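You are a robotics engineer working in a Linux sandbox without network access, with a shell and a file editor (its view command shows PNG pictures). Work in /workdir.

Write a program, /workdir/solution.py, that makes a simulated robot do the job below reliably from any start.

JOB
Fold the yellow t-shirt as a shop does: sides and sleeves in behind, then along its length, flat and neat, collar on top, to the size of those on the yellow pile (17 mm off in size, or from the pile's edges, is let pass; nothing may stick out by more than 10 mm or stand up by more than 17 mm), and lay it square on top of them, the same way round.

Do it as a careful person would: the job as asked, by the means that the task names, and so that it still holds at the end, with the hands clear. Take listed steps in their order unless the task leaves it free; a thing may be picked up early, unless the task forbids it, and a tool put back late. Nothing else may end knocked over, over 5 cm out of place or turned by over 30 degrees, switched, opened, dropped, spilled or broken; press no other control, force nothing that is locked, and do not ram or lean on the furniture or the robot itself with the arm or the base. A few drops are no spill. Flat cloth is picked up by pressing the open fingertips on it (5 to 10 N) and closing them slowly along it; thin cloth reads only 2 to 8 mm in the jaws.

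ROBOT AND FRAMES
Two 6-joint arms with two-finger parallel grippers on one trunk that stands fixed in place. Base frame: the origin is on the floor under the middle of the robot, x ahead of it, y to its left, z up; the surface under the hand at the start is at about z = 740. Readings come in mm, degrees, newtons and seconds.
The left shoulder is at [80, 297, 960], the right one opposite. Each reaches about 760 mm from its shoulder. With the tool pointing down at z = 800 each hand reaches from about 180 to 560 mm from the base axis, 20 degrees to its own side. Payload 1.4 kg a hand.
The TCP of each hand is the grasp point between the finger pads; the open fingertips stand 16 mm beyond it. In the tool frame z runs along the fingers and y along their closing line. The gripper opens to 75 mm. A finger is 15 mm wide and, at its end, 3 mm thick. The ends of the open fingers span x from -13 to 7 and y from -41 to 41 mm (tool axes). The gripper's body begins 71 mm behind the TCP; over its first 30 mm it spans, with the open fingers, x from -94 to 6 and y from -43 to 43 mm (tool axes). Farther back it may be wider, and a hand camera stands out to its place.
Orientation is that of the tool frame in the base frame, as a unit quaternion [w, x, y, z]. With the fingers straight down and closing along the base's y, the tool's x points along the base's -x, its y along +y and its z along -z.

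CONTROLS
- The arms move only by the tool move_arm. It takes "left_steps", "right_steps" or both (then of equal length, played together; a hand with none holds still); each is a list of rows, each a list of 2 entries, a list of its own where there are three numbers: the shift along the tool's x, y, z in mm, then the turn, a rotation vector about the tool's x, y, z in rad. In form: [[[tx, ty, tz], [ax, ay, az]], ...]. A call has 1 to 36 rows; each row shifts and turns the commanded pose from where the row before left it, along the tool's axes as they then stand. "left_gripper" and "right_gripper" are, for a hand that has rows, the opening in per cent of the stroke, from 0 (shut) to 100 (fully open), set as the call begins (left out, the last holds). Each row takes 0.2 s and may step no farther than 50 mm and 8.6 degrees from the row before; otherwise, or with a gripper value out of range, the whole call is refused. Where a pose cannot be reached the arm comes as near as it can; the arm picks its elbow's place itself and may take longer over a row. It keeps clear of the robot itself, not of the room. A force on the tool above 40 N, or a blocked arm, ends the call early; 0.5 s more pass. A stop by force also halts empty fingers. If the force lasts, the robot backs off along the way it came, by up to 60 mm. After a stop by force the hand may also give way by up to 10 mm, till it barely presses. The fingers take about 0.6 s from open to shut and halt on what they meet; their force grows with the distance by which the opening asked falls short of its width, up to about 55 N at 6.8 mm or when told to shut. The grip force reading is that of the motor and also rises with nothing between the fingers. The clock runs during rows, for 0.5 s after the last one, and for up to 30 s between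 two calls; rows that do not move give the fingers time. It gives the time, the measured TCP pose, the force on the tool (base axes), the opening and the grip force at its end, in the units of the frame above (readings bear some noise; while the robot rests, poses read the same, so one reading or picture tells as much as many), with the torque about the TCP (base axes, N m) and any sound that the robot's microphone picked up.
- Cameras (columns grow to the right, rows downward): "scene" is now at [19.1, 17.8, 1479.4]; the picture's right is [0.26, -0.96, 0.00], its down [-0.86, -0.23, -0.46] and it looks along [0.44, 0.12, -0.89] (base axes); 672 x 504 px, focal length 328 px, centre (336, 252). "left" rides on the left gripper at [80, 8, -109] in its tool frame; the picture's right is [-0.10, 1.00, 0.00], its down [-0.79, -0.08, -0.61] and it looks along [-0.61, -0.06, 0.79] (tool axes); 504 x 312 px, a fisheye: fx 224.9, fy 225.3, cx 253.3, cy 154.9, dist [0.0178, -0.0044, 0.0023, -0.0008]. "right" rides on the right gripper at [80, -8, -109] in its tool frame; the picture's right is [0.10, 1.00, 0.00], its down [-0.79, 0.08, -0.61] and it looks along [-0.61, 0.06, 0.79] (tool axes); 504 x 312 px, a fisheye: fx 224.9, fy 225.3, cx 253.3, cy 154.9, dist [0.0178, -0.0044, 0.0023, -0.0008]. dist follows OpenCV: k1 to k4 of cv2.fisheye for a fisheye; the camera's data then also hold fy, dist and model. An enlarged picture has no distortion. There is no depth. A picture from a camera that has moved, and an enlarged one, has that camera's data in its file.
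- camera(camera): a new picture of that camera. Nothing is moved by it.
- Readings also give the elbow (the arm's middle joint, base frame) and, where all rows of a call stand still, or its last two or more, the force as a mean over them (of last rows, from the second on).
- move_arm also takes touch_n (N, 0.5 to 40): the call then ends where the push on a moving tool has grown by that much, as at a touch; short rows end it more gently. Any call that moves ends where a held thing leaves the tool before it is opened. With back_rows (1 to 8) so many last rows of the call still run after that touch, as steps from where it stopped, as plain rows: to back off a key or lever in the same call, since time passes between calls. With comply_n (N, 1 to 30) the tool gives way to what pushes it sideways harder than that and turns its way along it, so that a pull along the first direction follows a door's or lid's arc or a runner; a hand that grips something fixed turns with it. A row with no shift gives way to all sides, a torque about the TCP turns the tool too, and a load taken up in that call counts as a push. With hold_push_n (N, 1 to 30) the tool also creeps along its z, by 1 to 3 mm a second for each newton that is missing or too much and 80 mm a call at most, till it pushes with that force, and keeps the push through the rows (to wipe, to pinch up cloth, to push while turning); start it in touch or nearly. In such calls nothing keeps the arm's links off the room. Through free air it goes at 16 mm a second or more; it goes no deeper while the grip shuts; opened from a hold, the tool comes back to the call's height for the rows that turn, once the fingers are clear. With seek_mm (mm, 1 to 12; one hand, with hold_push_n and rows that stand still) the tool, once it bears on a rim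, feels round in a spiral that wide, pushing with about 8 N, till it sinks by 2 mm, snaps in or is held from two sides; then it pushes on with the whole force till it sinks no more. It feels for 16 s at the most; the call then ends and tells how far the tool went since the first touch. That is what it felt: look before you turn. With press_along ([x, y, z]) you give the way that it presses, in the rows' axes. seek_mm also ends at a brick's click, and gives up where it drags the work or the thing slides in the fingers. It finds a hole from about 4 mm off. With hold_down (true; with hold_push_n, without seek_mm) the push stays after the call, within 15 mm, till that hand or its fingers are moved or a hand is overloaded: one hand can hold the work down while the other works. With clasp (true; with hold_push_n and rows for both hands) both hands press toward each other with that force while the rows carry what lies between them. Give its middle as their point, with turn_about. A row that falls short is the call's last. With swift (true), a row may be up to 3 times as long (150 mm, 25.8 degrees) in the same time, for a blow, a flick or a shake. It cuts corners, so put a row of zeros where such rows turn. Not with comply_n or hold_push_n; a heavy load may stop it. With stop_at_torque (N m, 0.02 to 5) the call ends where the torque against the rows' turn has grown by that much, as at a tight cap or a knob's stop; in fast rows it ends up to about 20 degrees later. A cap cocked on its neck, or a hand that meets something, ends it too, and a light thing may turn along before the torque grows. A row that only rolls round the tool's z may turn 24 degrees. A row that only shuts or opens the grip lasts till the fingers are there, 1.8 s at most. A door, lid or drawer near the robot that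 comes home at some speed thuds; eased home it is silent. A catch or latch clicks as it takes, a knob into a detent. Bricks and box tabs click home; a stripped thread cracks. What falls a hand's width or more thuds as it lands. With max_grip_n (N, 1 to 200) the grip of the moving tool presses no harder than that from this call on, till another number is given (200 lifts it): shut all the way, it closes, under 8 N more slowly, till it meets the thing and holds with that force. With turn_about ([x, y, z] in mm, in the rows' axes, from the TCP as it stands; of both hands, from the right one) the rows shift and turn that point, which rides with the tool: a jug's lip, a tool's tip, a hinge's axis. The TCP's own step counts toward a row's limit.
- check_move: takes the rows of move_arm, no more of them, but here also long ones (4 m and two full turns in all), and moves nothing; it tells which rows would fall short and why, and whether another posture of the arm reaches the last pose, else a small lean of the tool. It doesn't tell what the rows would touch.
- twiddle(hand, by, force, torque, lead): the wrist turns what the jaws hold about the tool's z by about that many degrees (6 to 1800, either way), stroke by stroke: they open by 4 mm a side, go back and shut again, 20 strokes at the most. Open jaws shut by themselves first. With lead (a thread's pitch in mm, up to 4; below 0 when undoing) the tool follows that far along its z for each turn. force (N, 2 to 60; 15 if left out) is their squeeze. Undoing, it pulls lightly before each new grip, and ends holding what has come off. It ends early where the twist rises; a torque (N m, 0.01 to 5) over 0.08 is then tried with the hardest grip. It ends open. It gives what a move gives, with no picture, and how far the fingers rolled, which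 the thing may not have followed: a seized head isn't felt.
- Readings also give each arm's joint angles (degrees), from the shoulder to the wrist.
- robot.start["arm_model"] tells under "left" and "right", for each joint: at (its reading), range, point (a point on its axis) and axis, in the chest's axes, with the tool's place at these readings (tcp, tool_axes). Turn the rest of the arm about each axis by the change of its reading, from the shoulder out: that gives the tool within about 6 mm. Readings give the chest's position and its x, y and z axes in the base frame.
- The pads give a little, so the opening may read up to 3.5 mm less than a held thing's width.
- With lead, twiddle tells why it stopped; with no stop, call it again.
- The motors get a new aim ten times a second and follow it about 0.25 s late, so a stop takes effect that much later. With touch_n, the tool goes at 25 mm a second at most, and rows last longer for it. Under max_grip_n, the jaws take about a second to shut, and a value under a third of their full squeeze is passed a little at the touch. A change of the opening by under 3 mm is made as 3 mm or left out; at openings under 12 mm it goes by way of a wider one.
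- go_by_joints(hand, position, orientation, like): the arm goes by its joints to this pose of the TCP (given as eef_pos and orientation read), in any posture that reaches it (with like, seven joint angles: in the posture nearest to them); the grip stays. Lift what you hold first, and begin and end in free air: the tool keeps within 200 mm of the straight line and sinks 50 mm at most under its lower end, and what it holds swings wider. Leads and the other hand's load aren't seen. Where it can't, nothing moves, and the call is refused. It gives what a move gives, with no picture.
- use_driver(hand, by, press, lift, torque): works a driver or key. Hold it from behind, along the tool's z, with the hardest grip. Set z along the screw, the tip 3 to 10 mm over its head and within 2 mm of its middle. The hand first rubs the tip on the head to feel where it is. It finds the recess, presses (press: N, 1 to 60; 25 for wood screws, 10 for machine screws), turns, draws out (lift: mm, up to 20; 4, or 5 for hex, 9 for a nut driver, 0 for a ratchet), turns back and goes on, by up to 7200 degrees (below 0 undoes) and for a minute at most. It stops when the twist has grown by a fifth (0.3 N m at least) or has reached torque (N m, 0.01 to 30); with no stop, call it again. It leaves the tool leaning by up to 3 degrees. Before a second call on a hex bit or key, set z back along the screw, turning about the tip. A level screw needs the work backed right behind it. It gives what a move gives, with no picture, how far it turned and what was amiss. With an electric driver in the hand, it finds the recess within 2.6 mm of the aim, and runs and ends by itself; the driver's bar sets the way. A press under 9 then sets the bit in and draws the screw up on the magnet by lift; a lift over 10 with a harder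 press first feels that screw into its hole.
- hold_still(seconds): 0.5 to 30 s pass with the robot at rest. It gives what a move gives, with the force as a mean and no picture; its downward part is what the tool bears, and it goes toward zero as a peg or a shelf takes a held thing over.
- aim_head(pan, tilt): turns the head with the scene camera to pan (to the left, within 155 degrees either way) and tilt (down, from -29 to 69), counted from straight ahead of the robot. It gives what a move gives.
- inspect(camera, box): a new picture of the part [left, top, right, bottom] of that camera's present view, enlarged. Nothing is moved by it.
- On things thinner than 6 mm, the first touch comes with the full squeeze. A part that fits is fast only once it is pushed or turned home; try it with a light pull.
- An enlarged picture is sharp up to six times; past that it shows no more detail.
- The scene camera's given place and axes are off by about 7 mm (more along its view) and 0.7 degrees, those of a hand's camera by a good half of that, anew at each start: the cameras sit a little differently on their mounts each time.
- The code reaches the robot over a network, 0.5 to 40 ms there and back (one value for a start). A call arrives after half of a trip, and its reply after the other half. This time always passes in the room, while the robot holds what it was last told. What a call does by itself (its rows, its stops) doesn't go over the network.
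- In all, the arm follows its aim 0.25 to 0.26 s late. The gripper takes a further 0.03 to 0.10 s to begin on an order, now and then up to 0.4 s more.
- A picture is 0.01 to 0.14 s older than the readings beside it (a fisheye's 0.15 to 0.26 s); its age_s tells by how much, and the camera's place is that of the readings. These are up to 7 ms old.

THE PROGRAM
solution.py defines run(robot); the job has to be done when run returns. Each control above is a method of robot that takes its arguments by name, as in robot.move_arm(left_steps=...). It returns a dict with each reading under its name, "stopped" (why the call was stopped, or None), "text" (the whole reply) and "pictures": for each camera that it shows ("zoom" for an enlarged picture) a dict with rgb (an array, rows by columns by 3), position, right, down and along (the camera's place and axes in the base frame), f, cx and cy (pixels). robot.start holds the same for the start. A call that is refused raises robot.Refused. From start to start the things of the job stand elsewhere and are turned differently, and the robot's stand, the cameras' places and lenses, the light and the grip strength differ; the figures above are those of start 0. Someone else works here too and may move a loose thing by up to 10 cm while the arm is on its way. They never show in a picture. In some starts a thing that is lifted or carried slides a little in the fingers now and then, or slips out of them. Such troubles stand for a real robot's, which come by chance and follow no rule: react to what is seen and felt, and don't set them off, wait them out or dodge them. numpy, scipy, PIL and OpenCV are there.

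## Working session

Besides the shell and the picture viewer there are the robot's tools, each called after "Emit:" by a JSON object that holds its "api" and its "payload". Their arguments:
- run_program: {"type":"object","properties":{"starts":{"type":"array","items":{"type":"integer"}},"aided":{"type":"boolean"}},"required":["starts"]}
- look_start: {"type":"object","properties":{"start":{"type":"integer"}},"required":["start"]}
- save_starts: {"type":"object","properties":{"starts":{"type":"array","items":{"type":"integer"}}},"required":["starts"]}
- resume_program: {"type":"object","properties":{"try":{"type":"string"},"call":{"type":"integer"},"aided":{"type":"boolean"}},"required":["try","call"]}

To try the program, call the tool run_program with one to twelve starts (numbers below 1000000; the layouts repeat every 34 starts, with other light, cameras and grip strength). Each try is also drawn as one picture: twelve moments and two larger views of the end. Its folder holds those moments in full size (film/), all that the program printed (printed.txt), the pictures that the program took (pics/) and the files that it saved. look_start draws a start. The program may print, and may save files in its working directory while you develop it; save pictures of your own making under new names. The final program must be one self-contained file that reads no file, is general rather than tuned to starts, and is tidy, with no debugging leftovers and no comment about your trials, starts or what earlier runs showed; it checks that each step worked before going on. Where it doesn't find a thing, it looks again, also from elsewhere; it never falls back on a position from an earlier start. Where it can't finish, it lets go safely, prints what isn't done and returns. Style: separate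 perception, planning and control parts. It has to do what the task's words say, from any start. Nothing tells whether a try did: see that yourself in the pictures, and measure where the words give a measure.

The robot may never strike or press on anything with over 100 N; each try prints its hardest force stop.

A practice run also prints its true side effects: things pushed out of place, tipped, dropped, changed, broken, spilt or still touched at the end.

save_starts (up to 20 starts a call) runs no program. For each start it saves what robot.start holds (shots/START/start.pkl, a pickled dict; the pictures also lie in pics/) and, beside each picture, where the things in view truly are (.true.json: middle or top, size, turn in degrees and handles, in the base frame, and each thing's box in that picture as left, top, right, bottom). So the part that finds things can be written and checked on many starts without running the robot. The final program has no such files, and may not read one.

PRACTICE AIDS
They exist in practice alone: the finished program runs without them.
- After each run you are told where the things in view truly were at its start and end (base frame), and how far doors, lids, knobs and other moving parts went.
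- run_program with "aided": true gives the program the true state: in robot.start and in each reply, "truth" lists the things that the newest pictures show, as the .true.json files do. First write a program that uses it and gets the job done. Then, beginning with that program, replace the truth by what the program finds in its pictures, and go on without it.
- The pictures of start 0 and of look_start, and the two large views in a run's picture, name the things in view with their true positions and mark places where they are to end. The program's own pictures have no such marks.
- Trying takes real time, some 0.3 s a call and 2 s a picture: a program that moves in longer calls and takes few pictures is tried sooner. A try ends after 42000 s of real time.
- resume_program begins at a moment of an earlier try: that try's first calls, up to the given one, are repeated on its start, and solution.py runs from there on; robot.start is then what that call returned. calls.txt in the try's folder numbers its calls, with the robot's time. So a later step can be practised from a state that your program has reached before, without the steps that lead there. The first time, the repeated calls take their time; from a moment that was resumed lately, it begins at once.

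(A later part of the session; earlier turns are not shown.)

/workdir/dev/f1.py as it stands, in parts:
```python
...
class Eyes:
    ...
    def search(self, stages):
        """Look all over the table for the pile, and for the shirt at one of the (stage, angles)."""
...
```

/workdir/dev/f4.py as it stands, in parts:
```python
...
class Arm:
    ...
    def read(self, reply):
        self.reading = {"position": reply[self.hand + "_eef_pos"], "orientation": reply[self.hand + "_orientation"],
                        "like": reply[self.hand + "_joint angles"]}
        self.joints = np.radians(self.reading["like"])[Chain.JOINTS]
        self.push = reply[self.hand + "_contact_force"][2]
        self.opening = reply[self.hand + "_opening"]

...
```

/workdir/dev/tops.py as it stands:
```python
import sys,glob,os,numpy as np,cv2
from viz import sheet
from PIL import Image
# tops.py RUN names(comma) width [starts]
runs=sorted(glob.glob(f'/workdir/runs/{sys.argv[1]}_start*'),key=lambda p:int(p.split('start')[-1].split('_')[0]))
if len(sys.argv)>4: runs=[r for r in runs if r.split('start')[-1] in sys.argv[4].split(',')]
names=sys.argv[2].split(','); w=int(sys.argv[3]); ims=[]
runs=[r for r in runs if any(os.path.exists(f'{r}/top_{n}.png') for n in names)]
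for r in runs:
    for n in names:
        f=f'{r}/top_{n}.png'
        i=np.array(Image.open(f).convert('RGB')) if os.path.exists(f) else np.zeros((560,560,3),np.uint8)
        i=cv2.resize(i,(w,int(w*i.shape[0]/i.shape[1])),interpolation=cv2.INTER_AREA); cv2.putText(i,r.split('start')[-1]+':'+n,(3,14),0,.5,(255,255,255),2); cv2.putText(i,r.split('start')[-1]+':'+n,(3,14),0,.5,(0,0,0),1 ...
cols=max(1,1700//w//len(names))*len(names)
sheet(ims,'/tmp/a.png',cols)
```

View /tmp/b.png

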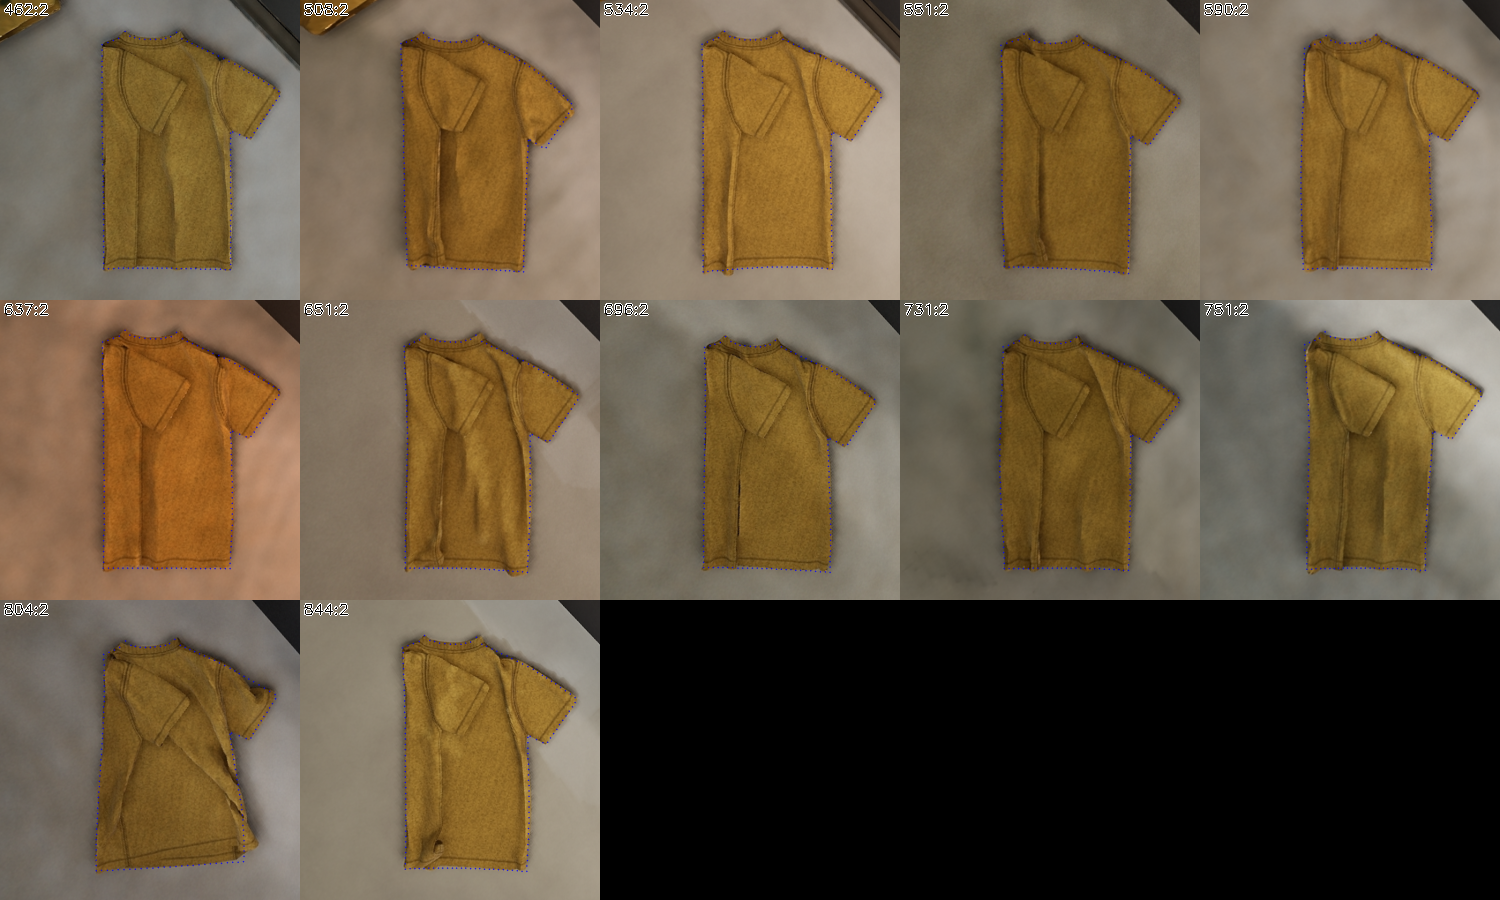

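View /tmp/c.png

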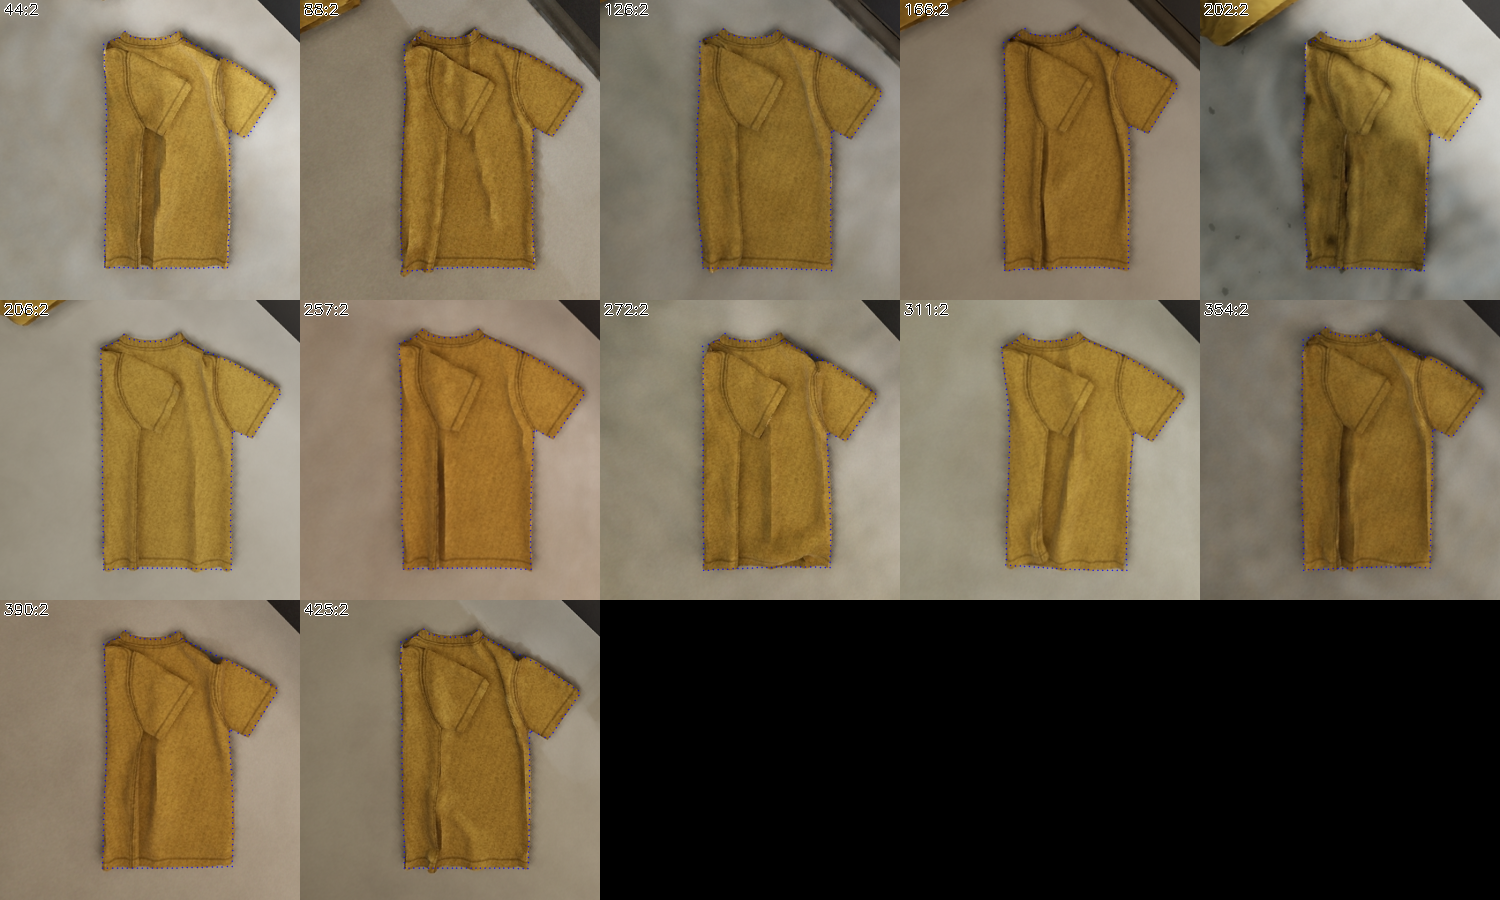

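```bash
cd /workdir/runs; python3 - <<'E'
import glob,re
for run in ('023','024','025','026','030'):
    for d in sorted(glob.glob(f'{run}_start*'),key=lambda p:int(p.split('start')[-1])):
        try: L=open(d+'/log.txt').read().split('\n')
        except: continue
        idx=[i for i,l in enumerate(L) if re.match(r'(1|open): shift',l)]
        if run=='030': idx=idx[1:]
        end=[i for i,l in enumerate(L) if re.match(r'(2|folded on one side): shift',l)]
        if not idx or not end: continue
        seg=L[idx[0]:end[0]+1]
        land=[l for l in seg if 'landed' in l]
        ops=[re.findall(r"'(\w)\w+': \(array\(\[([^\]]*)\]\), ([\d.-]+), ([\d.-]+)\)",l) for l in land]
        laid=[re.search(r'o=([\d.]+)',l).group(1) for l in seg if ' o=' in l][-2:]
        print(d, ' | '.join(' '.join(f"{h}:{o}/{f}N[{' '.join(e.replace(',',' ').split())}]" for h,e,o,f in x) for x in ops), laid, re.search(r'shift.*strain [\d.]+',L[end[0]]).group(0))
E
```

```text
023_start14  ['3.0', '3.0'] shift [-0.6  3.5] -2.5 share 1.00 strain 0.6
023_start40  ['3.1', '2.9'] shift [-4.3 14.7] -2.4 share 0.92 strain 1.0
023_start73  ['2.9', '3.2'] shift [-4.2 -3.6] -1.7 share 0.99 strain 0.7
023_start122  ['1.9', '3.1'] shift [  9.1 -10.1] 0.5 share 0.72 strain 1.6
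023_start146  ['3.1', '2.9'] shift [-7.6 -5.2] 0.7 share 0.96 strain 1.0
023_start189  ['3.1', '3.1'] shift [-2.5 -2.3] -2.3 share 0.89 strain 0.9
023_start227  ['3.1', '3.2'] shift [-5.6 -4.8] -1.7 share 1.00 strain 0.7
023_start256  ['3.1', '3.2'] shift [-1.   5.3] -3.1 share 0.88 strain 0.6
023_start288  ['2.9', '2.6'] shift [-15.4  10.6] -2.7 share 0.98 strain 0.6
023_start313  ['3.3', '2.7'] shift [ 2.4 -9.8] -0.3 share 0.88 strain 1.3
023_start357  ['3.2', '2.9'] shift [-9.2  1.6] -1.3 share 1.00 strain 0.7
023_start374  ['2.2', '2.9'] shift [ 5.3 -5.5] -0.4 share 0.67 strain 1.3
024_start10  ['2.7', '2.9'] shift [-18.7   4.2] -2.9 share 0.99 strain 1.1
024_start54  ['2.9', '2.9'] shift [-4.8 -7.7] 0.5 share 1.00 strain 0.7
024_start73  ['2.9', '2.9'] shift [ 3.4 -2.3] -0.4 share 0.98 strain 1.1
024_start109  ['3.3', '3.0'] shift [-1.6 -7.7] -0.5 share 0.99 strain 0.8
024_start136  ['3.3', '3.0'] shift [-4.2 -5.6] -1.3 share 0.99 strain 0.7
024_start184  ['3.3', '3.3'] shift [ 3.7 -6.9] 0.5 share 0.96 strain 0.8
024_start220  ['2.2', '3.4'] shift [-9.9 -8.1] 0.7 share 0.99 strain 0.7
024_start264  ['3.1', '3.1'] shift [-12.8  11.4] -2.4 share 0.99 strain 0.9
024_start302  ['2.9', '2.9'] shift [-11.3  13.5] -4.2 share 0.95 strain 0.8
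024_start317  ['3.1', '3.1'] shift [ -5.8 -13.7] 1.5 share 0.89 strain 0.7
024_start364  ['3.2', '2.8'] shift [-15.9   3.9] -3.2 share 0.98 strain 0.7
024_start405  ['2.2', '2.8'] shift [  2.8 -17.2] 3.0 share 0.82 strain 1.4
025_start44  ['3.0', '3.0'] shift [-8.8 -3.7] 0.4 share 1.00 strain 0.7
025_start88  ['3.0', '3.0'] shift [-4.4 -7.7] 2.7 share 0.99 strain 0.7
025_start126  ['3.0', '3.0'] shift [-8.2  4.9] -2.0 share 1.00 strain 0.5
025_start166  ['3.2', '2.9'] shift [-19.1   3.8] -0.4 share 1.00 strain 0.7
025_start202  ['3.1', '3.1'] shift [-1.7 -4.5] 1.0 share 1.00 strain 0.8
025_start206  ['3.1', '3.2'] shift [-10.5  -3.4] -1.0 share 0.99 strain 0.5
025_start257  ['2.9', '3.2'] shift [-5.4 -3.7] -0.4 share 1.00 strain 0.4
025_start272  ['3.2', '3.1'] shift [ -0.2 -14.2] 2.4 share 0.98 strain 0.6
025_start311  ['3.0', '2.9'] shift [-14.4  -5. ] 0.9 share 1.00 strain 0.7
025_start354  ['3.2', '2.9'] shift [-13.   -1.1] 0.2 share 1.00 strain 0.5
025_start390  ['2.6', '3.0'] shift [-10.5  -1.4] 1.0 share 0.98 strain 0.6
025_start425  ['3.4', '3.1'] shift [-11.4  -5.5] -0.5 share 0.98 strain 0.6
026_start462  ['2.9', '2.7'] shift [-3.6 -7.5] 0.3 share 1.00 strain 0.6
026_start508  ['3.3', '3.2'] shift [-9.9 -7.4] 0.9 share 0.99 strain 1.0
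026_start534  ['3.0', '2.8'] shift [-0.1 -4.5] 1.0 share 0.99 strain 0.7
026_start551  ['2.9', '2.9'] shift [-3.7 -9.8] 0.5 share 1.00 strain 0.6
026_start590  ['3.0', '3.8'] shift [-4.9 -8. ] 1.7 share 1.00 strain 0.6
026_start637  ['3.2', '3.0'] shift [-14.8   3.2] -0.4 share 0.98 strain 0.6
026_start651  ['2.4', '2.8'] shift [ -6.1 -10.8] 0.8 share 0.99 strain 0.7
026_start696  ['2.8', '2.8'] shift [ -4.4 -17. ] 2.4 share 0.99 strain 0.7
026_start731  ['3.4', '3.0'] shift [ -8.7 -15.9] 1.2 share 1.00 strain 0.6
026_start751  ['2.9', '2.9'] shift [-15.9  -1.3] 1.5 share 0.99 strain 0.8
026_start804  ['2.1', '3.1'] shift [ -5.1 -25.3] 3.3 share 0.94 strain 0.9
026_start844  ['2.2', '2.9'] shift [ -3.4 -13.1] 1.4 share 0.99 strain 0.7
030_start1040 l:3.0/11.4N[-6.7 -3.4 -2.5] r:3.0/8.5N[1.7 0.9 -3.4] ['3.0', '3.0'] shift [ -5.7 -11.8] 2.0 share 1.00 strain 0.5
030_start1078 l:2.8/12.8N[-11.1 -0.4 -1.] r:3.2/8.6N[2.4 0.3 -2.6] ['2.6', '3.2'] shift [  0.1 -10.5] 0.8 share 0.99 strain 0.6
030_start1118 l:3.5/11.5N[-8.1 -2.8 -2.7] r:2.8/10.7N[4.3 1.5 -2.9] ['3.1', '2.8'] shift [-6.3 -5.1] 0.8 share 1.00 strain 0.6
030_start1154 l:3.0/10.5N[-4. -1. 0.6] r:3.4/8.1N[0.1 0.5 0.9] ['3.0', '3.0'] shift [-16.6   2.1] -0.4 share 0.99 strain 0.8
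030_start1170 l:2.2/11.8N[-5.1 -2.1 0.8] r:3.2/8.1N[3.2 1.3 -0.6] ['2.1', '3.1'] shift [ 18.2 -22.1] 4.4 share 0.82 strain 0.9
030_start1200 l:0.0/7.8N[-3.9 -2.8 -2.4] r:3.1/8.5N[2. 0.7 -3.8] | l:2.0/9.7N[2.9 -0.6 -1.8] ['2.0', '3.1'] shift [  5.  -22.8] 4.9 share 0.82 strain 1.2
030_start1231 l:2.9/8.9N[2.2 -1.4 -5.6] r:3.0/8.8N[1.6 -1.9 -1.9] ['2.5', '3.0'] shift [-9.3 -9. ] 1.0 share 1.00 strain 0.6
030_start1258 l:3.1/11.2N[-10.8 -2.3 -1.8] r:3.4/10.6N[2.1 0.4 -2.4] ['3.1', '3.1'] shift [ 9.2 -9.6] 1.2 share 1.00 strain 0.7
030_start1309 l:3.5/14.0N[-3.8 -3.7 -1.8] r:3.2/9.6N[2.3 2.6 -3.4] ['3.2', '3.0'] shift [-13.5  -3.4] 0.9 share 0.99 strain 0.8
030_start1331 l:3.5/8.8N[-7.8 -0. -3.7] r:2.8/11.7N[5.9 3.4 -2.8] ['3.1', '2.8'] shift [-9.5 -4. ] -0.2 share 1.00 strain 0.8
030_start1376 l:3.0/9.7N[-6.1 0.3 -1.2] r:2.9/7.0N[-3.8 -1.4 -0.3] ['2.9', '2.7'] shift [-12.9   1.3] -0.4 share 0.99 strain 0.5
030_start1413 l:2.3/11.3N[-7.1 -0.1 -1.3] r:3.0/8.6N[0.7 0.2 -0.5] ['2.3', '3.0'] shift [ 12.4 -20.6] 3.0 share 0.89 strain 0.7
```

```bash
cd /workdir/runs; python3 - <<'E'
import glob,re
for d in sorted(glob.glob('030_start*'),key=lambda p:int(p.split('start')[-1])):
    L=open(d+'/log.txt').read().split('\n'); print('==',d); cur=''
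    for l in L:
        if 'landed' in l:
            x=re.findall(r"'(\w)\w+': \(array\(\[([^\]]*)\]\), ([\d.-]+), ([\d.-]+)\)",l)
            cur+=' | '+' '.join(f"{h}:{o}/{float(f):.0f}N[{' '.join(str(round(float(k))) for k in e.replace(',',' ').split())}]" for h,e,o,f in x)
        m=re.match(r'(open|folded on one side|folded on both sides|folded):',l)
        if m:
            s=re.search(r'share.*strain [\d.]+|end \d+ width \d+',l).group(0)
            if cur: print('  ',m.group(1)[-9:],cur,'->',s)
            cur=''
            if m.group(1)=='folded': break
E
```

```text
== 030_start1040
   open  | l:2.7/10N[4 -1 2] r:2.1/12N[2 4 -1] -> share 0.96 strain 1.3
    one side  | l:3.0/11N[-7 -3 -2] r:3.0/8N[2 1 -3] -> share 1.00 strain 0.5
   oth sides  | l:3.0/10N[8 1 -4] r:2.4/9N[5 -2 -4] -> end 428 width 187
   folded  | l:2.7/11N[11 6 -6] r:3.6/8N[13 1 -2] -> end 241 width 196
== 030_start1078
   open  | l:2.8/6N[-3 -1 1] r:1.8/2N[-2 7 3] -> share 0.99 strain 1.2
    one side  | l:2.8/13N[-11 0 -1] r:3.2/9N[2 0 -3] -> share 0.99 strain 0.6
   oth sides  | l:2.4/10N[2 -3 -4] r:2.2/10N[1 -3 -2] -> end 433 width 182
   folded  | l:2.2/10N[10 7 -6] r:4.0/11N[9 2 -5] -> end 230 width 193
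== 030_start1118
   open  | l:3.1/14N[2 -1 -2] r:2.4/8N[6 6 -2] -> share 0.98 strain 1.5
    one side  | l:3.5/12N[-8 -3 -3] r:2.8/11N[4 2 -3] -> share 1.00 strain 0.6
   oth sides  | l:2.8/9N[6 1 -6] r:2.4/8N[8 10 -5] -> end 429 width 180
   folded  | l:2.4/11N[9 8 -6] r:4.5/7N[11 8 -1] -> end 230 width 179
== 030_start1154
   open  | l:3.8/11N[3 -2 1] r:3.0/11N[3 5 -2] -> share 0.99 strain 1.0
    one side  | l:3.0/10N[-4 -1 1] r:3.4/8N[0 0 1] -> share 0.99 strain 0.8
   oth sides  | l:3.4/8N[11 -4 2] r:2.3/10N[4 -3 -2] -> end 431 width 173
   folded  | l:3.8/13N[13 12 -3] r:5.3/11N[9 4 0] -> end 238 width 184
== 030_start1170
   open  | l:3.4/10N[-2 0 1] r:2.9/10N[-6 -2 0] -> share 1.00 strain 0.7
    one side  | l:2.2/12N[-5 -2 1] r:3.2/8N[3 1 -1] -> share 0.82 strain 0.9
   oth sides  | l:2.2/9N[-2 6 -4] r:2.4/10N[6 -5 -3] -> end 431 width 189
   folded  | l:3.6/8N[18 6 -1] r:4.1/13N[10 5 -3] -> end 234 width 210
== 030_start1200
   open  | l:2.0/6N[2 1 5] r:3.1/11N[-10 -1 -4] -> share 0.77 strain 1.2
    one side  | l:0.0/8N[-4 -3 -2] r:3.1/8N[2 1 -4] | l:2.0/10N[3 -1 -2] -> share 0.82 strain 1.2
   oth sides  | l:2.3/8N[-1 0 -8] r:2.3/8N[5 -4 -4] -> end 417 width 200
   folded  | l:2.7/8N[11 1 1] r:3.5/13N[11 2 -7] -> end 273 width 228
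== 030_start1231
   open  | l:1.7/10N[2 -6 -3] r:2.9/9N[-9 -1 -3] -> share 0.95 strain 1.7
    one side  | l:2.9/9N[2 -1 -6] r:3.0/9N[2 -2 -2] -> share 1.00 strain 0.6
   oth sides  | l:2.3/7N[2 1 -9] r:2.3/9N[2 -2 -3] -> end 426 width 183
   folded  | l:2.5/11N[6 7 -6] r:4.4/6N[8 6 -4] -> end 251 width 184
== 030_start1258
   open  | l:3.4/12N[-4 0 0] r:2.3/10N[1 1 -2] -> share 0.99 strain 1.1
    one side  | l:3.1/11N[-11 -2 -2] r:3.4/11N[2 0 -2] -> share 1.00 strain 0.7
   oth sides  | l:2.6/10N[3 1 -6] r:2.6/10N[6 -4 -3] -> end 431 width 180
   folded  | l:1.8/13N[13 10 -7] r:3.9/9N[10 4 -3] -> end 224 width 192
== 030_start1309
   open  | l:3.5/10N[-3 1 0] r:3.0/9N[-6 -4 2] -> share 0.99 strain 0.7
    one side  | l:3.5/14N[-4 -4 -2] r:3.2/10N[2 3 -3] -> share 0.99 strain 0.8
   oth sides  | l:2.4/8N[3 -1 -4] r:2.4/10N[9 0 -4] -> end 440 width 182
   folded  | l:3.0/8N[12 2 -3] r:4.6/8N[15 8 -3] -> end 241 width 188
== 030_start1331
   open  | l:1.8/8N[8 -3 -1] r:2.4/10N[3 2 1] -> share 1.00 strain 1.0
    one side  | l:3.5/9N[-8 0 -4] r:2.8/12N[6 3 -3] -> share 1.00 strain 0.8
   oth sides  | l:2.4/9N[7 -4 -6] r:2.4/12N[4 -6 -4] -> end 435 width 177
   folded  | l:3.5/10N[8 12 -4] r:3.1/9N[8 -1 -5] -> end 234 width 186
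== 030_start1376
   open  | l:1.9/8N[3 3 2] r:2.2/10N[4 4 1] -> share 1.00 strain 1.0
    one side  | l:3.0/10N[-6 0 -1] r:2.9/7N[-4 -1 0] -> share 0.99 strain 0.5
   oth sides  | l:2.7/10N[10 0 0] r:2.2/10N[4 -4 -2] -> end 448 width 178
   folded  | l:2.5/11N[5 9 -2] r:3.8/11N[7 -1 -4] -> end 220 width 186
== 030_start1413
   open  | l:3.4/11N[4 -3 -1] r:2.7/9N[-6 -1 -4] -> share 0.98 strain 0.6
    one side  | l:2.3/11N[-7 0 -1] r:3.0/9N[1 0 0] -> share 0.89 strain 0.7
   oth sides  | l:1.9/8N[9 1 -4] r:2.7/10N[2 -4 -4] -> end 428 width 195
   folded  | l:1.9/12N[8 2 -3] r:4.2/8N[11 2 -3] -> end 240 width 218
```

```bash
cd /workdir/dev; python3 tops.py 026 5 260; cp /tmp/a.png /tmp/b.png; python3 tops.py 026 3 200; cp /tmp/a.png /tmp/c.png; sed -n 229,265p job11.py | cut -c1-240
```

```text
    def fold_length(self, S, end, corners, mask, field, high, length, in_turn, inside=42, tilt=3, target=(220, -50)):
        m = self.m; opening = inside + 12
        ring = S.local(self.view.contour(mask)); model = np.c_[ring, outward_normals(ring, 5)][ring[:, 0] < 105][::2]
        lean = {"left": 33, "right": 25}
        g = {h: Goal(above(S.at(corners[h][0] - inside + opening / 2, corners[h][1]), 3 + (h == "left")), wrap(S.angle + 90 * SIDE[h]), lean[h], {"left": 6, "right": -tilt}[h], slack=0.02, floor=TABLE_Z + 36 * (h == "right")) for h in HANDS
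        deeper = {h: np.r_[-S.u * 5 + S.v * SIDE[h] * 4, 0] for h in HANDS}
        if in_turn:
            self.pinch({"left": replace(g["left"], lean=16, tilt=5)}, field, opening, 746, deeper=deeper, show=["left"], scoop={"left": np.r_[-S.u * 9, -2]}); tries = self.tries
            m.glide([{"left": replace(g["left"], tip=m.arms["left"].tip + UP * 12, lean=35, tilt=3)}])
            self.pinch({"right": replace(g["right"], lean=23)}, field, opening, 746, deeper=deeper, show=["right"]); self.tries.update(tries)
        else: self.pinch(g, field, opening, 746, deeper=deeper, show=HANDS, scoop={"left": np.r_[-S.u * 14, -2], "right": np.zeros(3)})
        note(f"  corners {corners} got { {h: S.local(m.arms[h].tip[:2]) for h in g} }")
        spot = {h: corners[h][0] - {"left": 32 if in_turn else 27, "right": inside}[h] - 9 * self.tries[h] for h in g}; held = np.mean(list(spot.values()))
        def pair(F, u, z, rise, spread=4, slack=0.3, lean=0):
            more = {h: (spot[h] - held) * direction(rise) for h in HANDS}
            return {h: replace(g[h], tip=above(F.at(u + more[h][0], corners[h][1] - SIDE[h] * spread), z + more[h][1]), slack=slack, tilt=lean * SIDE[h], heading=g[h].heading + F.angle - S.angle) for h in HANDS}
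        lifted = S.at(held + 34, 0); route = [pair(S, held + 20, 30, 10, 1, lean=tilt), pair(S, held + 34, 150, 40, lean=tilt)]
        for share in (0.33, 0.67, 1):
            at = lifted + share * (np.array(target) - lifted); F = Frame(at, trailing_angle(lifted, at, S.angle))
            route.append(pair(F, 0, 150 + 35 * share, 50, lean=tilt))
        m.glide(route, step=22)
        state(m, "towed")
        guess = Frame(F.at(95 - held, 0), F.angle)
        view = View([self.zoom(rect(guess, -90, 260, 190))], 746)
        mask = view.blob(rect(guess, 0, 90, 70)); H = guess
        if mask is not None:
            H, share = follow_edges(view, mask & self.free, model, guess)
            note(f"  hem guess {guess.origin} {guess.angle:.1f} found {guess.local(H.origin)} {H.angle - guess.angle:.1f} share {share:.2f} hands {H.local(at)}")
            keep("t", view, guess, [H.at(*model[:, :2].T)[i:i + 1] for i in range(0, len(model), 2)], u=(-90, 300), v=(-160, 160))
            if share < 0.35: H = guess
        fold = end - length; r = held - fold
        last = np.sqrt(r ** 2 - (high - 25) ** 2)
        m.glide([pair(H, H.local(at)[0] - 12, 184, 60), pair(H, fold + 40, 178, 85), pair(H, fold - 40, 165, 110), pair(H, fold - 0.62 * r, max(125, high + 30), 135), pair(H, fold - 0.9 * last, max(80, high + 12), 160), pair(H, fold - last,
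        P = Frame(H.at(fold, 0), wrap(H.angle + 180))
        keep("l", View([self.zoom(rect(P, -60, 290, 200))]), P, [rect(P, 0, 225)], z=764, u=(-40, 255), v=(-150, 150))
        self.release({h: np.r_[-H.u * 10 - H.v * SIDE[h] * 12, 45] for h in g}, 68)
        return P
```

View /tmp/b.png

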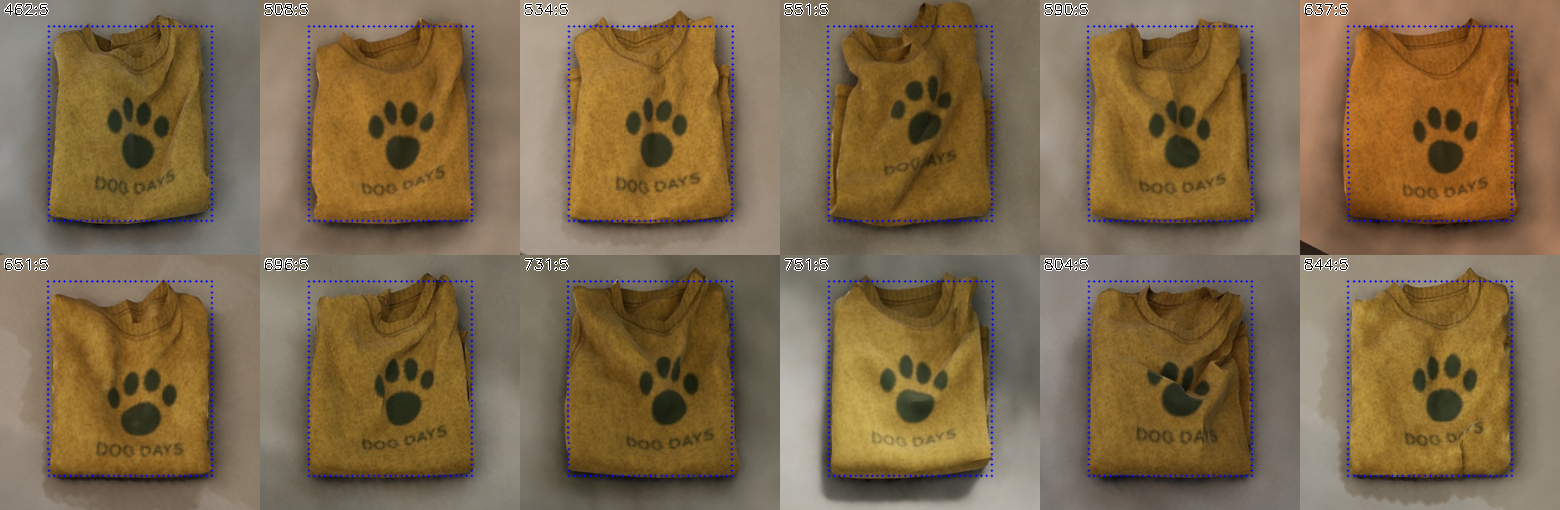

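```bash
cd /workdir/runs; cat > /workdir/dev/tl.sh <<'E'
#!/bin/sh
# tl.sh dir : log from the first PILE line on, compact
sed -n '/^PILE/,$p' $1/log.txt | grep -vE "new cloth|^\[press|^  area|  hard|direct|TRUTH|^\[l" | sed -E 's/array//g; s/ +/ /g; s/, /,/g' | cut -c1-${2:-190}
E
chmod +x /workdir/dev/tl.sh; for s in 1231 1309 1376; do echo "=== $s"; /workdir/dev/tl.sh 030_start$s; done
```

```text
=== 1231
PILE (([ 307.1,-399.3]),-26.3)
 right sees: change [ 3. -0.7 10.3] [-0.2 -1.6 0.7] share 0.86 n 419 surprise 21
PLAN Slide {'corner': 1,'at': 135.5,'cost': 0.3,'miss': -0.5,'slip': ([-25.6,-16.1,-8.5,-4.6,-2.8,-1.5]),'bows': ([0.,0.]),'over': 0.0} to [ 592.6 -289.9] -6
 right sees: change [-1.4 -1. -2.8] [-0.2 0.4 -0.1] share 0.18 n 95 surprise 1
 r tip=[490.5 5.5 753.5] e=[-0.7 2.7 8.2] h/l/t=32/15/14 F=7.9 o=53.6
 landed {'right': (([-6.7,9.7,5.6]),6.1,7.7)}
 r tip=[ 607.7 -354.3 755.2] e=[ -0.5 2.7 -10.7] h/l/t=-4/22/18 F=0.7 o=5.9
folded: at [ 482.4 -268.7] -6.4 shift [0.2 9. ] -0.0 left [88. 94. 95. 96. 95. 95. 93. 86. 86.] right [-68. -95. -99. -93. -93. -91. -93. -94. -92.] end 250 width 187 [244. 247. 251. 240. 23
PILE (([ 307.3,-399.3]),-26.4)
PLAN Tow to [ 297.3 -394.4] -26
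 right sees: change [ 1.5 3.8 -5.2] [-0.4 0.1 0.7] share 0.75 n 408 surprise 5
 r tip=[ 523.1 -358. 741.5] e=[ 0.3 -0.5 6.3] h/l/t=-7/10/14 F=10.1 o=53.6
 landed {'right': (([ 2.3,8.2,-7.9]),5.5,14.2)}
 tow grip [ 51.4 -75.3] left 321 turn -20 clamp -3 10
 leg to 210 hand [240. 199.2] tail [187. 259.] dist 224 cost 0.1 {'miss': 0.6,'slip': ([-12.6,-10.7,-7.8,-6.4,-4.8,-2.3]),'bows': ([-15.,0.]),'over': 0.0}
 r tip=[ 402.6 -375.1 834.7] e=[-1.4 2.3 -5.3] h/l/t=-17/10/24 F=-0.7 o=5.3
 edges [-2.7 -5.4 -3.8] share 1.00
 leg to 165 hand [163.5 130.3] tail [118.4 119.4] dist 173 cost 0.1 {'miss': 0.0,'slip': ([-7.1,-4.7,-3.5,-2.5,-1.7,-1. ]),'bows': ([0.,0.]),'over': 0.0}
 r tip=[ 362.4 -384.5 841.7] e=[ 2.9 -0.1 1.7] h/l/t=-19/11/24 F=-0.3 o=5.3
 edges [-2. -1.3 -3. ] share 0.93
 leg to 125 hand [131.6 104.1] tail [96.1 92.1] dist 179 cost 0.1 {'miss': -0.1,'slip': ([-4.9,-3.9,-3. ,-2.3,-1.7,-1.1]),'bows': ([0.,0.]),'over': 0.0}
 r tip=[ 326.4 -394.7 839.7] e=[ 5.9 -1.3 -0.3] h/l/t=-22/12/24 F=-0.2 o=5.3
 edges [-2. 8. -4.4] share 0.82
 leg to 90 hand [103.9 79. ] tail [73.5 78.9] dist 191 cost 0.2 {'miss': 1.0,'slip': ([ 6.1,2.3,-1.9,-6.5,-11.4,-16.4]),'bows': ([-10.8,-14.5]),'over': 0.0}
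 r tip=[ 287.1 -406.8 837.3] e=[-0.7 3.3 -2.7] h/l/t=-23/10/24 F=-0.9 o=5.3
 edges [-19.5 6.6 4.9] share 0.78
 leg to 14 hand [74. 50.7] tail [31. 58.8] dist 188 cost 6.6 {'miss': 5.7,'slip': ([ 40.8,28.3,10.5,-17.6,-48.6,-66. ]),'bows': ([-44.9,-59.9]),'over': 0.0}
 r tip=[ 207.4 -427.8 795. ] e=[ 0.7 2.9 -3. ] h/l/t=-26/8/24 F=2.1 o=5.3
 print [4. 7.1] 3.2 score 0.92
 finish off [-1. 5.6] pull 1
 r tip=[ 207.5 -425.7 797.6] e=[ 1.2 2.4 -0.4] h/l/t=-26/9/24 F=-0.4 o=5.3
VARIANT (786.0,54,4,22) place [ 296.7 -396. ] -25.1 mapped (([-0.2,1.4]),-1.204083547402604)
 print [0.7 3.3] 3.2 score 0.92
 union [-0.1 -6.2 -1.6] cost 9.2 overhang [10.4 29.2 37.4]
SURVEY (([ 0.7,-1.2]),0.3132604014044489) misfit [1.1 1.8]
FORCED (0,8,7)
NUDGE side 1 at [170. 71.1] by (([ 0.,16.]),5.711673020210384)
 r tip=[ 379.8 -355.6 790.3] e=[0.5 1.6 4.2] h/l/t=-26/10/-4 F=8.1 o=54.5
 landed {'right': (([ -6.2,-12.6,1.8]),6.7,8.3)}
 r tip=[ 377.5 -348.8 797.2] e=[ 0.8 -1. -2.6] h/l/t=-19/10/-10 F=0.0 o=6.5
 print [0.8 6.5] 5.1 score 0.90
 union [ 0.2 -6.3 -5.8] cost 8.3 overhang [ 7.1 33.3 40.3]
SURVEY (([ 2.1,15.2]),5.359635206917858) misfit [10.1 24.9]
NUDGE side -1 at [155. -78.1] by (([ -0.,-19.]),-5.3893842604493045)
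 r tip=[ 320.9 -469.1 785.8] e=[1.7 2.1 4.7] h/l/t=-21/10/4 F=8.9 o=54.0
 landed {'right': (([ 9.7,21.7,-0.8]),5.5,11.1)}
 r tip=[ 315.2 -468.9 793.1] e=[-1. 0.4 -4.2] h/l/t=-29/11/10 F=0.0 o=5.3
 print [-4.3 13.1] 5.6 score 0.87
 union [ 0.5 -5.8 -5.2] cost 5.5 overhang [ 9.6 25. 34.1]
SURVEY (([0.7,3.7]),0.41221279529494836) misfit [1.4 4.4]
=== 1309
PILE (([ 382.5,-482.1]),27.5)
 right sees: change [ 5.3 9. -3. ] [ 1. -0.1 0.4] share 0.25 n 107 surprise 14
PLAN Slide {'corner': 1,'at': 76.5,'cost': 0.3,'miss': -0.5,'slip': ([-25.6,-16.1,-8.5,-4.6,-2.8,-1.5]),'bows': ([0.,0.]),'over': 0.0} to [ 467.4 -184.9] 47
 right sees: change [ 7.8 1.2 -2.7] [-0.5 -1.4 0.4] share 0.53 n 297 surprise 17
 r tip=[415.7 -41. 740. ] e=[ 1.8 -2.6 4.7] h/l/t=22/10/14 F=8.9 o=53.7
 landed {'right': (([ 1.4,9.6,-9.5]),7.0,11.9)}
 r tip=[ 498.4 -257.7 748.7] e=[-0.9 -1.9 -2.1] h/l/t=45/9/18 F=-0.1 o=6.2
folded: at [ 402.7 -252. ] 44.7 shift [18.8 2.4] -2.8 left [101. 104. 103. 101. 99. 96. 94. 93. 93.] right [ -81. -104. -104. -101. -99. -97. -95. -96. -86.] end 236 width 197 [211. 230. 237
PILE (([ 382.5,-482.1]),27.5)
PLAN Tow to [ 379. -484.] 27
 right sees: change [ 4. 10.3 1.2] [ 0.2 -0.4 0.3] share 0.53 n 219 surprise 16
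 r tip=[ 496.9 -281. 738.6] e=[-3.8 -1.1 3.4] h/l/t=45/9/15 F=9.6 o=54.0
 landed {'right': (([-7.5,6.4,-9.7]),5.9,9.0)}
 tow grip [ 49.1 -79. ] left 332 turn -17 clamp -1 10
 leg to 210 hand [262.9 194.2] tail [210.8 251.2] dist 227 cost 0.9 {'miss': -0.4,'slip': ([-37.4,-19.9,-6.7,0.8,4.7,6.8]),'bows': ([30.,20.]),'over': 0.0}
 r tip=[ 416.2 -393.3 832.8] e=[ 0.2 -6.3 -7.2] h/l/t=30/10/23 F=-0.2 o=5.9
 edges [ 2.2 -2.3 2.4] share 0.94
 leg to 165 hand [154.7 133.2] tail [132.7 114.9] dist 189 cost 0.6 {'miss': -1.0,'slip': ([-9.3,-2.5,2.1,5.4,7.5,8.8]),'bows': ([13.6,9. ]),'over': 0.0}
 r tip=[ 397.1 -429.9 835.1] e=[ 1. -2.3 -4.9] h/l/t=28/10/24 F=-1.8 o=5.9
 edges [2.6 0.2 1.8] share 0.92
 leg to 125 hand [120.9 109.6] tail [106.5 87.8] dist 193 cost 0.7 {'miss': -0.9,'slip': ([-17.2,-2. ,8.1,12.9,13.1,9.3]),'bows': ([24.2,0. ]),'over': 0.0}
 r tip=[ 373.6 -461.3 840.2] e=[-0.7 1.3 0.2] h/l/t=25/9/24 F=-1.0 o=5.9
 edges [-6.6 7.1 2.8] share 0.84
 leg to 90 hand [85.6 92.5] tail [73.2 73.6] dist 196 cost 0.9 {'miss': 0.9,'slip': ([ 24.4,22.8,17.8,9.3,-2.3,-15.8]),'bows': ([-10.6,-28.4]),'over': 0.0}
 r tip=[ 372.9 -500.6 838.6] e=[-0.5 -1.4 -1.4] h/l/t=28/10/23 F=0.1 o=5.9
 edges [ -6.6 3.7 -10.3] share 0.76
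 leg to 14 hand [66.8 58. ] tail [45.3 57.8] dist 201 cost 2.2 {'miss': 2.8,'slip': ([ 29.5,28.5,20.7,4.2,-21.9,-46.7]),'bows': ([-17.8,-47.6]),'over': 0.0}
 r tip=[ 349.7 -573.7 799.6] e=[-4.2 5.7 1.6] h/l/t=29/10/25 F=-0.6 o=5.9
 print [17.8 0.1] 0.8 score 0.90
 finish off [12.8 -1.4] pull 12
 r tip=[ 349.5 -588.3 796.7] e=[ 4.4 -3.7 -1.3] h/l/t=30/10/22 F=-0.2 o=5.9
VARIANT (785.0,54,7,22) place [ 360.5 -491.4] 27.6 mapped (([19.8,-2. ]),-0.1028039547276478)
 print [ -8.7 -13.5] 2.7 score 0.91
 union [ 1.5 4.9 -1.9] cost 5.6 overhang [13.4 30.1 37.3]
SURVEY (([ 12.4,-10.5]),0.7206907693451114) misfit [13.5 11.8]
NUDGE side 1 at [50. 87.2] by (([-15.1,14.6]),0.0)
 r tip=[ 280. -450.1 782.6] e=[-0.5 -2.5 0.9] h/l/t=28/10/-7 F=8.2 o=53.7
 landed {'right': (([ 10.9,-22. ,-4.5]),6.5,11.5)}
 r tip=[ 277.8 -465.9 793.4] e=[ 6.7 -2.1 -0.7] h/l/t=29/11/-11 F=-0.4 o=6.2
 print [ 2.9 -9.3] 3.4 score 0.90
 union [ 2.8 2.4 -0.7] cost 6.3 overhang [14.1 24.5 26.7]
SURVEY (([ 2.8,-2.8]),3.489799284474117) misfit [7.9 9.1]
NUDGE side 1 at [50. 87.2] by (([ 0.,11.]),-3.330317184197895)
 r tip=[ 260.6 -447.5 782.3] e=[-5.6 2.3 0.6] h/l/t=31/9/-6 F=12.1 o=54.0
 landed {'right': (([ 5. ,-16.9,-4. ]),6.5,12.3)}
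 r tip=[ 268.8 -457.9 794.9] e=[ 1.7 -6. 0.3] h/l/t=28/9/-12 F=-0.6 o=5.9
 print [-4.9 -9.4] 2.8 score 0.90
 union [ 2.5 4.2 -1.9] cost 4.2 overhang [14.8 21.3 23.5]
SURVEY (([-0.5,3.1]),1.0553110315801462) misfit [2.1 5. ]
=== 1376
PILE (([ 485.1,-503.2]),14.6)
 right sees: change [10.1 -3.5 6. ] [-1. -1.5 -0.1] share 0.60 n 343 surprise 13
PLAN Slide {'corner': 1,'at': 105.0,'cost': 0.5,'miss': -0.0,'slip': ([ -0.9,-3.9,-7.7,-13.4,-19.9,-24.8]),'bows': ([-60.,-70.]),'over': 0.0} to [ 594.9 -206.1] 45
 right sees: change [ -7.8 -2.5 -11.8] [-1.5 1.5 0.1] share 0.38 n 330 surprise 17
 r tip=[440.7 -20.8 742. ] e=[-0.2 0.2 1.7] h/l/t=23/10/14 F=8.8 o=53.7
 landed {'right': (([-2.6,10.3,-7.3]),5.8,12.0)}
 r tip=[ 636.8 -259.6 748.3] e=[-3. -0.4 -4.7] h/l/t=42/22/2 F=0.1 o=5.5
folded: at [ 518.6 -276.8] 42.5 shift [8. 3.2] -2.1 left [91. 96. 96. 97. 98. 98. 97. 97. 97.] right [-98. -97. -96. -96. -94. -96. -97. -99. -97.] end 216 width 194 [210. 215. 214. 207. 204
PILE (([ 485.4,-503.1]),14.6)
PLAN Tow to [ 490.9 -501.7] 15
 right sees: change [3.9 4.3 2.6] [ 0.1 -1.3 0.9] share 0.37 n 157 surprise 6
 r tip=[ 613.2 -305.6 741. ] e=[ 2.5 -2.2 0.8] h/l/t=42/27/13 F=9.1 o=54.3
 landed {'right': (([-4.9,3.3,-7.3]),4.3,7.6)}
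 MISSED ['right']
 ASTRAY [('right',([-13.3,3.1,-13.6]))]
 r tip=[ 619.3 -310.4 742. ] e=[ 5.2 -3.3 1.7] h/l/t=39/29/16 F=12.0 o=62.1
 landed {'right': (([ 3.8,-2. ,-10. ]),0.0,4.2)}
 MISSED ['right']
 r tip=[ 619.3 -312.5 746.2] e=[ 1.7 -1.8 0.9] h/l/t=35/31/20 F=14.0 o=69.8
 landed {'right': (([ -3. ,-4.4,-11.9]),0.0,2.7)}
 MISSED ['right']
folded: at [ 517.7 -278. ] 41.5 shift [-1.5 -0.2] -1.0 left [ 88. 90. 93. 94. 96. 97. 97. 98. 101.] right [-90. -90. -88. -95. -96. -98. -98. -98. -98.] end 220 width 192 [211. 218. 218. 210
PILE (([ 485.4,-503.1]),14.7)
PLAN Tow to [ 489.2 -502.2] 15
 right sees: change [1.2 1.1 0.8] [ 0.1 -0.3 0.1] share 0.34 n 194 surprise 3
 r tip=[ 603. -302.7 739.2] e=[-1. -2.5 -1. ] h/l/t=41/24/14 F=11.8 o=53.9
 landed {'right': (([-4.7,3.4,-4.9]),5.2,7.1)}
 tow grip [ 48.7 -68.2] left 318 turn -27 clamp -1 24
 leg to 210 hand [215.9 224.5] tail [143.7 292.9] dist 218 cost 1.1 {'miss': 0.2,'slip': ([ 17.1,7.3,-2.1,-12.5,-21.8,-27.6]),'bows': ([-75.,-80.]),'over': 0.0}
 r tip=[ 565.6 -428.4 843.1] e=[-5.8 -0.7 3.1] h/l/t=42/28/12 F=-0.4 o=5.1
 edges [ 3.1 -7.4 -8.1] share 0.93
 leg to 165 hand [172.8 111.3] tail [101.5 128.4] dist 174 cost 0.3 {'miss': 0.8,'slip': ([ -2.7,-9.1,-14.5,-18.1,-20. ,-20.4]),'bows': ([-27.2,-18.1]),'over': 0.0}
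 r tip=[ 548.1 -470.2 835.5] e=[ 1.4 -3.4 -4.5] h/l/t=39/28/13 F=0.0 o=5.1
 edges [ 1.5 0.1 -6.7] share 0.91
 leg to 125 hand [145.4 75.2] tail [85.6 96.3] dist 184 cost 0.3 {'miss': -0.1,'slip': ([-14.6,-17. ,-18.7,-19.6,-19.8,-19.3]),'bows': ([-12.1,-8.1]),'over': 0.0}
 r tip=[ 515.8 -496.8 829.1] e=[ -7.5 3.8 -10.9] h/l/t=32/26/19 F=-0.4 o=5.1
 edges [ 1.3 7.9 -5.4] share 0.76
 leg to 90 hand [107.4 57.6] tail [66.5 77.1] dist 194 cost 0.5 {'miss': 1.0,'slip': ([ 5.5,-2.9,-11.3,-19.4,-26.7,-32.8]),'bows': ([-20.9,-20.9]),'over': 0.0}
 r tip=[ 492.3 -526.1 838. ] e=[-7.9 2. -2. ] h/l/t=31/26/18 F=-0.1 o=5.1
 edges [-3.3 3.6 7.2] share 0.47
 leg to 14 hand [77.2 35.2] tail [42.1 55.5] dist 199 cost 2.0 {'miss': 2.5,'slip': ([ 26.2,10.5,-9. ,-29.5,-45.8,-55.6]),'bows': ([-35. ,-29.1]),'over': 0.0}
 r tip=[ 442.6 -581.1 801.2] e=[ 2.3 -0.6 3.2] h/l/t=18/25/24 F=1.2 o=5.0
 print [ 2.8 -6.3] 5.5 score 0.88
 finish off [-2.2 -7.8] pull 0
 r tip=[ 441.8 -581.2 800.6] e=[-0.9 -0.1 2.6] h/l/t=17/24/24 F=0.7 o=5.0
VARIANT (786.0,40,8,15) place [ 491.3 -500.8] 15.4 mapped (([-2.3,-0.7]),-0.7692271333703502)
 print [11.8 -6.1] 7.4 score 0.90
 union [ 5.6 -6. -4.7] cost 7.9 overhang [19.8 37. 55.5]
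SURVEY (([ 15.6,-12.4]),1.9065037623135197) misfit [18.4 15.8]
NUDGE side 1 at [50. 82.2] by (([-14.4,19.2]),-2.343296573003613)
 r tip=[ 421.3 -446.1 791.3] e=[-4.7 2.4 4.1] h/l/t=16/10/-8 F=8.8 o=40.0
 landed {'right': (([-3.6,-9.7,3.5]),4.5,10.2)}
 r tip=[ 408.6 -444. 803.3] e=[ 3.5 -3.4 0.5] h/l/t=14/9/-11 F=0.5 o=4.2
 print [-5.7 11.6] 4.6 score 0.90
 union [ 6.6 -14.3 0.2] cost 8.8 overhang [ 8.2 26.7 33.2]
SURVEY (([2.7,4.3]),4.400898774554236) misfit [ 9.2 12.2]
NUDGE side -1 at [170. -90.2] by (([ 0.,-13.]),-4.153944014698482)
 r tip=[ 580.1 -565.1 790.6] e=[ 2.3 -3.8 3.4] h/l/t=16/31/8 F=10.9 o=40.0
 landed {'right': (([-3.8,8.2,5.6]),4.3,8.0)}
 MISSED ['right']
 r tip=[ 577. -572.4 787.2] e=[-2.4 -6.4 -0. ] h/l/t=8/30/10 F=11.9 o=48.4
 landed {'right': (([-6.4,11.1,4.7]),4.5,9.1)}
 r tip=[ 571.3 -567.4 801.9] e=[-1.7 5.4 -2.1] h/l/t=4/29/11 F=-0.1 o=4.3
 print [-3.6 17.1] 1.7 score 0.90
 union [ 3.7 -14.1 -0.7] cost 6.9 overhang [ 3.5 20.6 31.2]
SURVEY (([ 4.2,-5.5]),1.1891506899582112) misfit [5.9 7.6]
```

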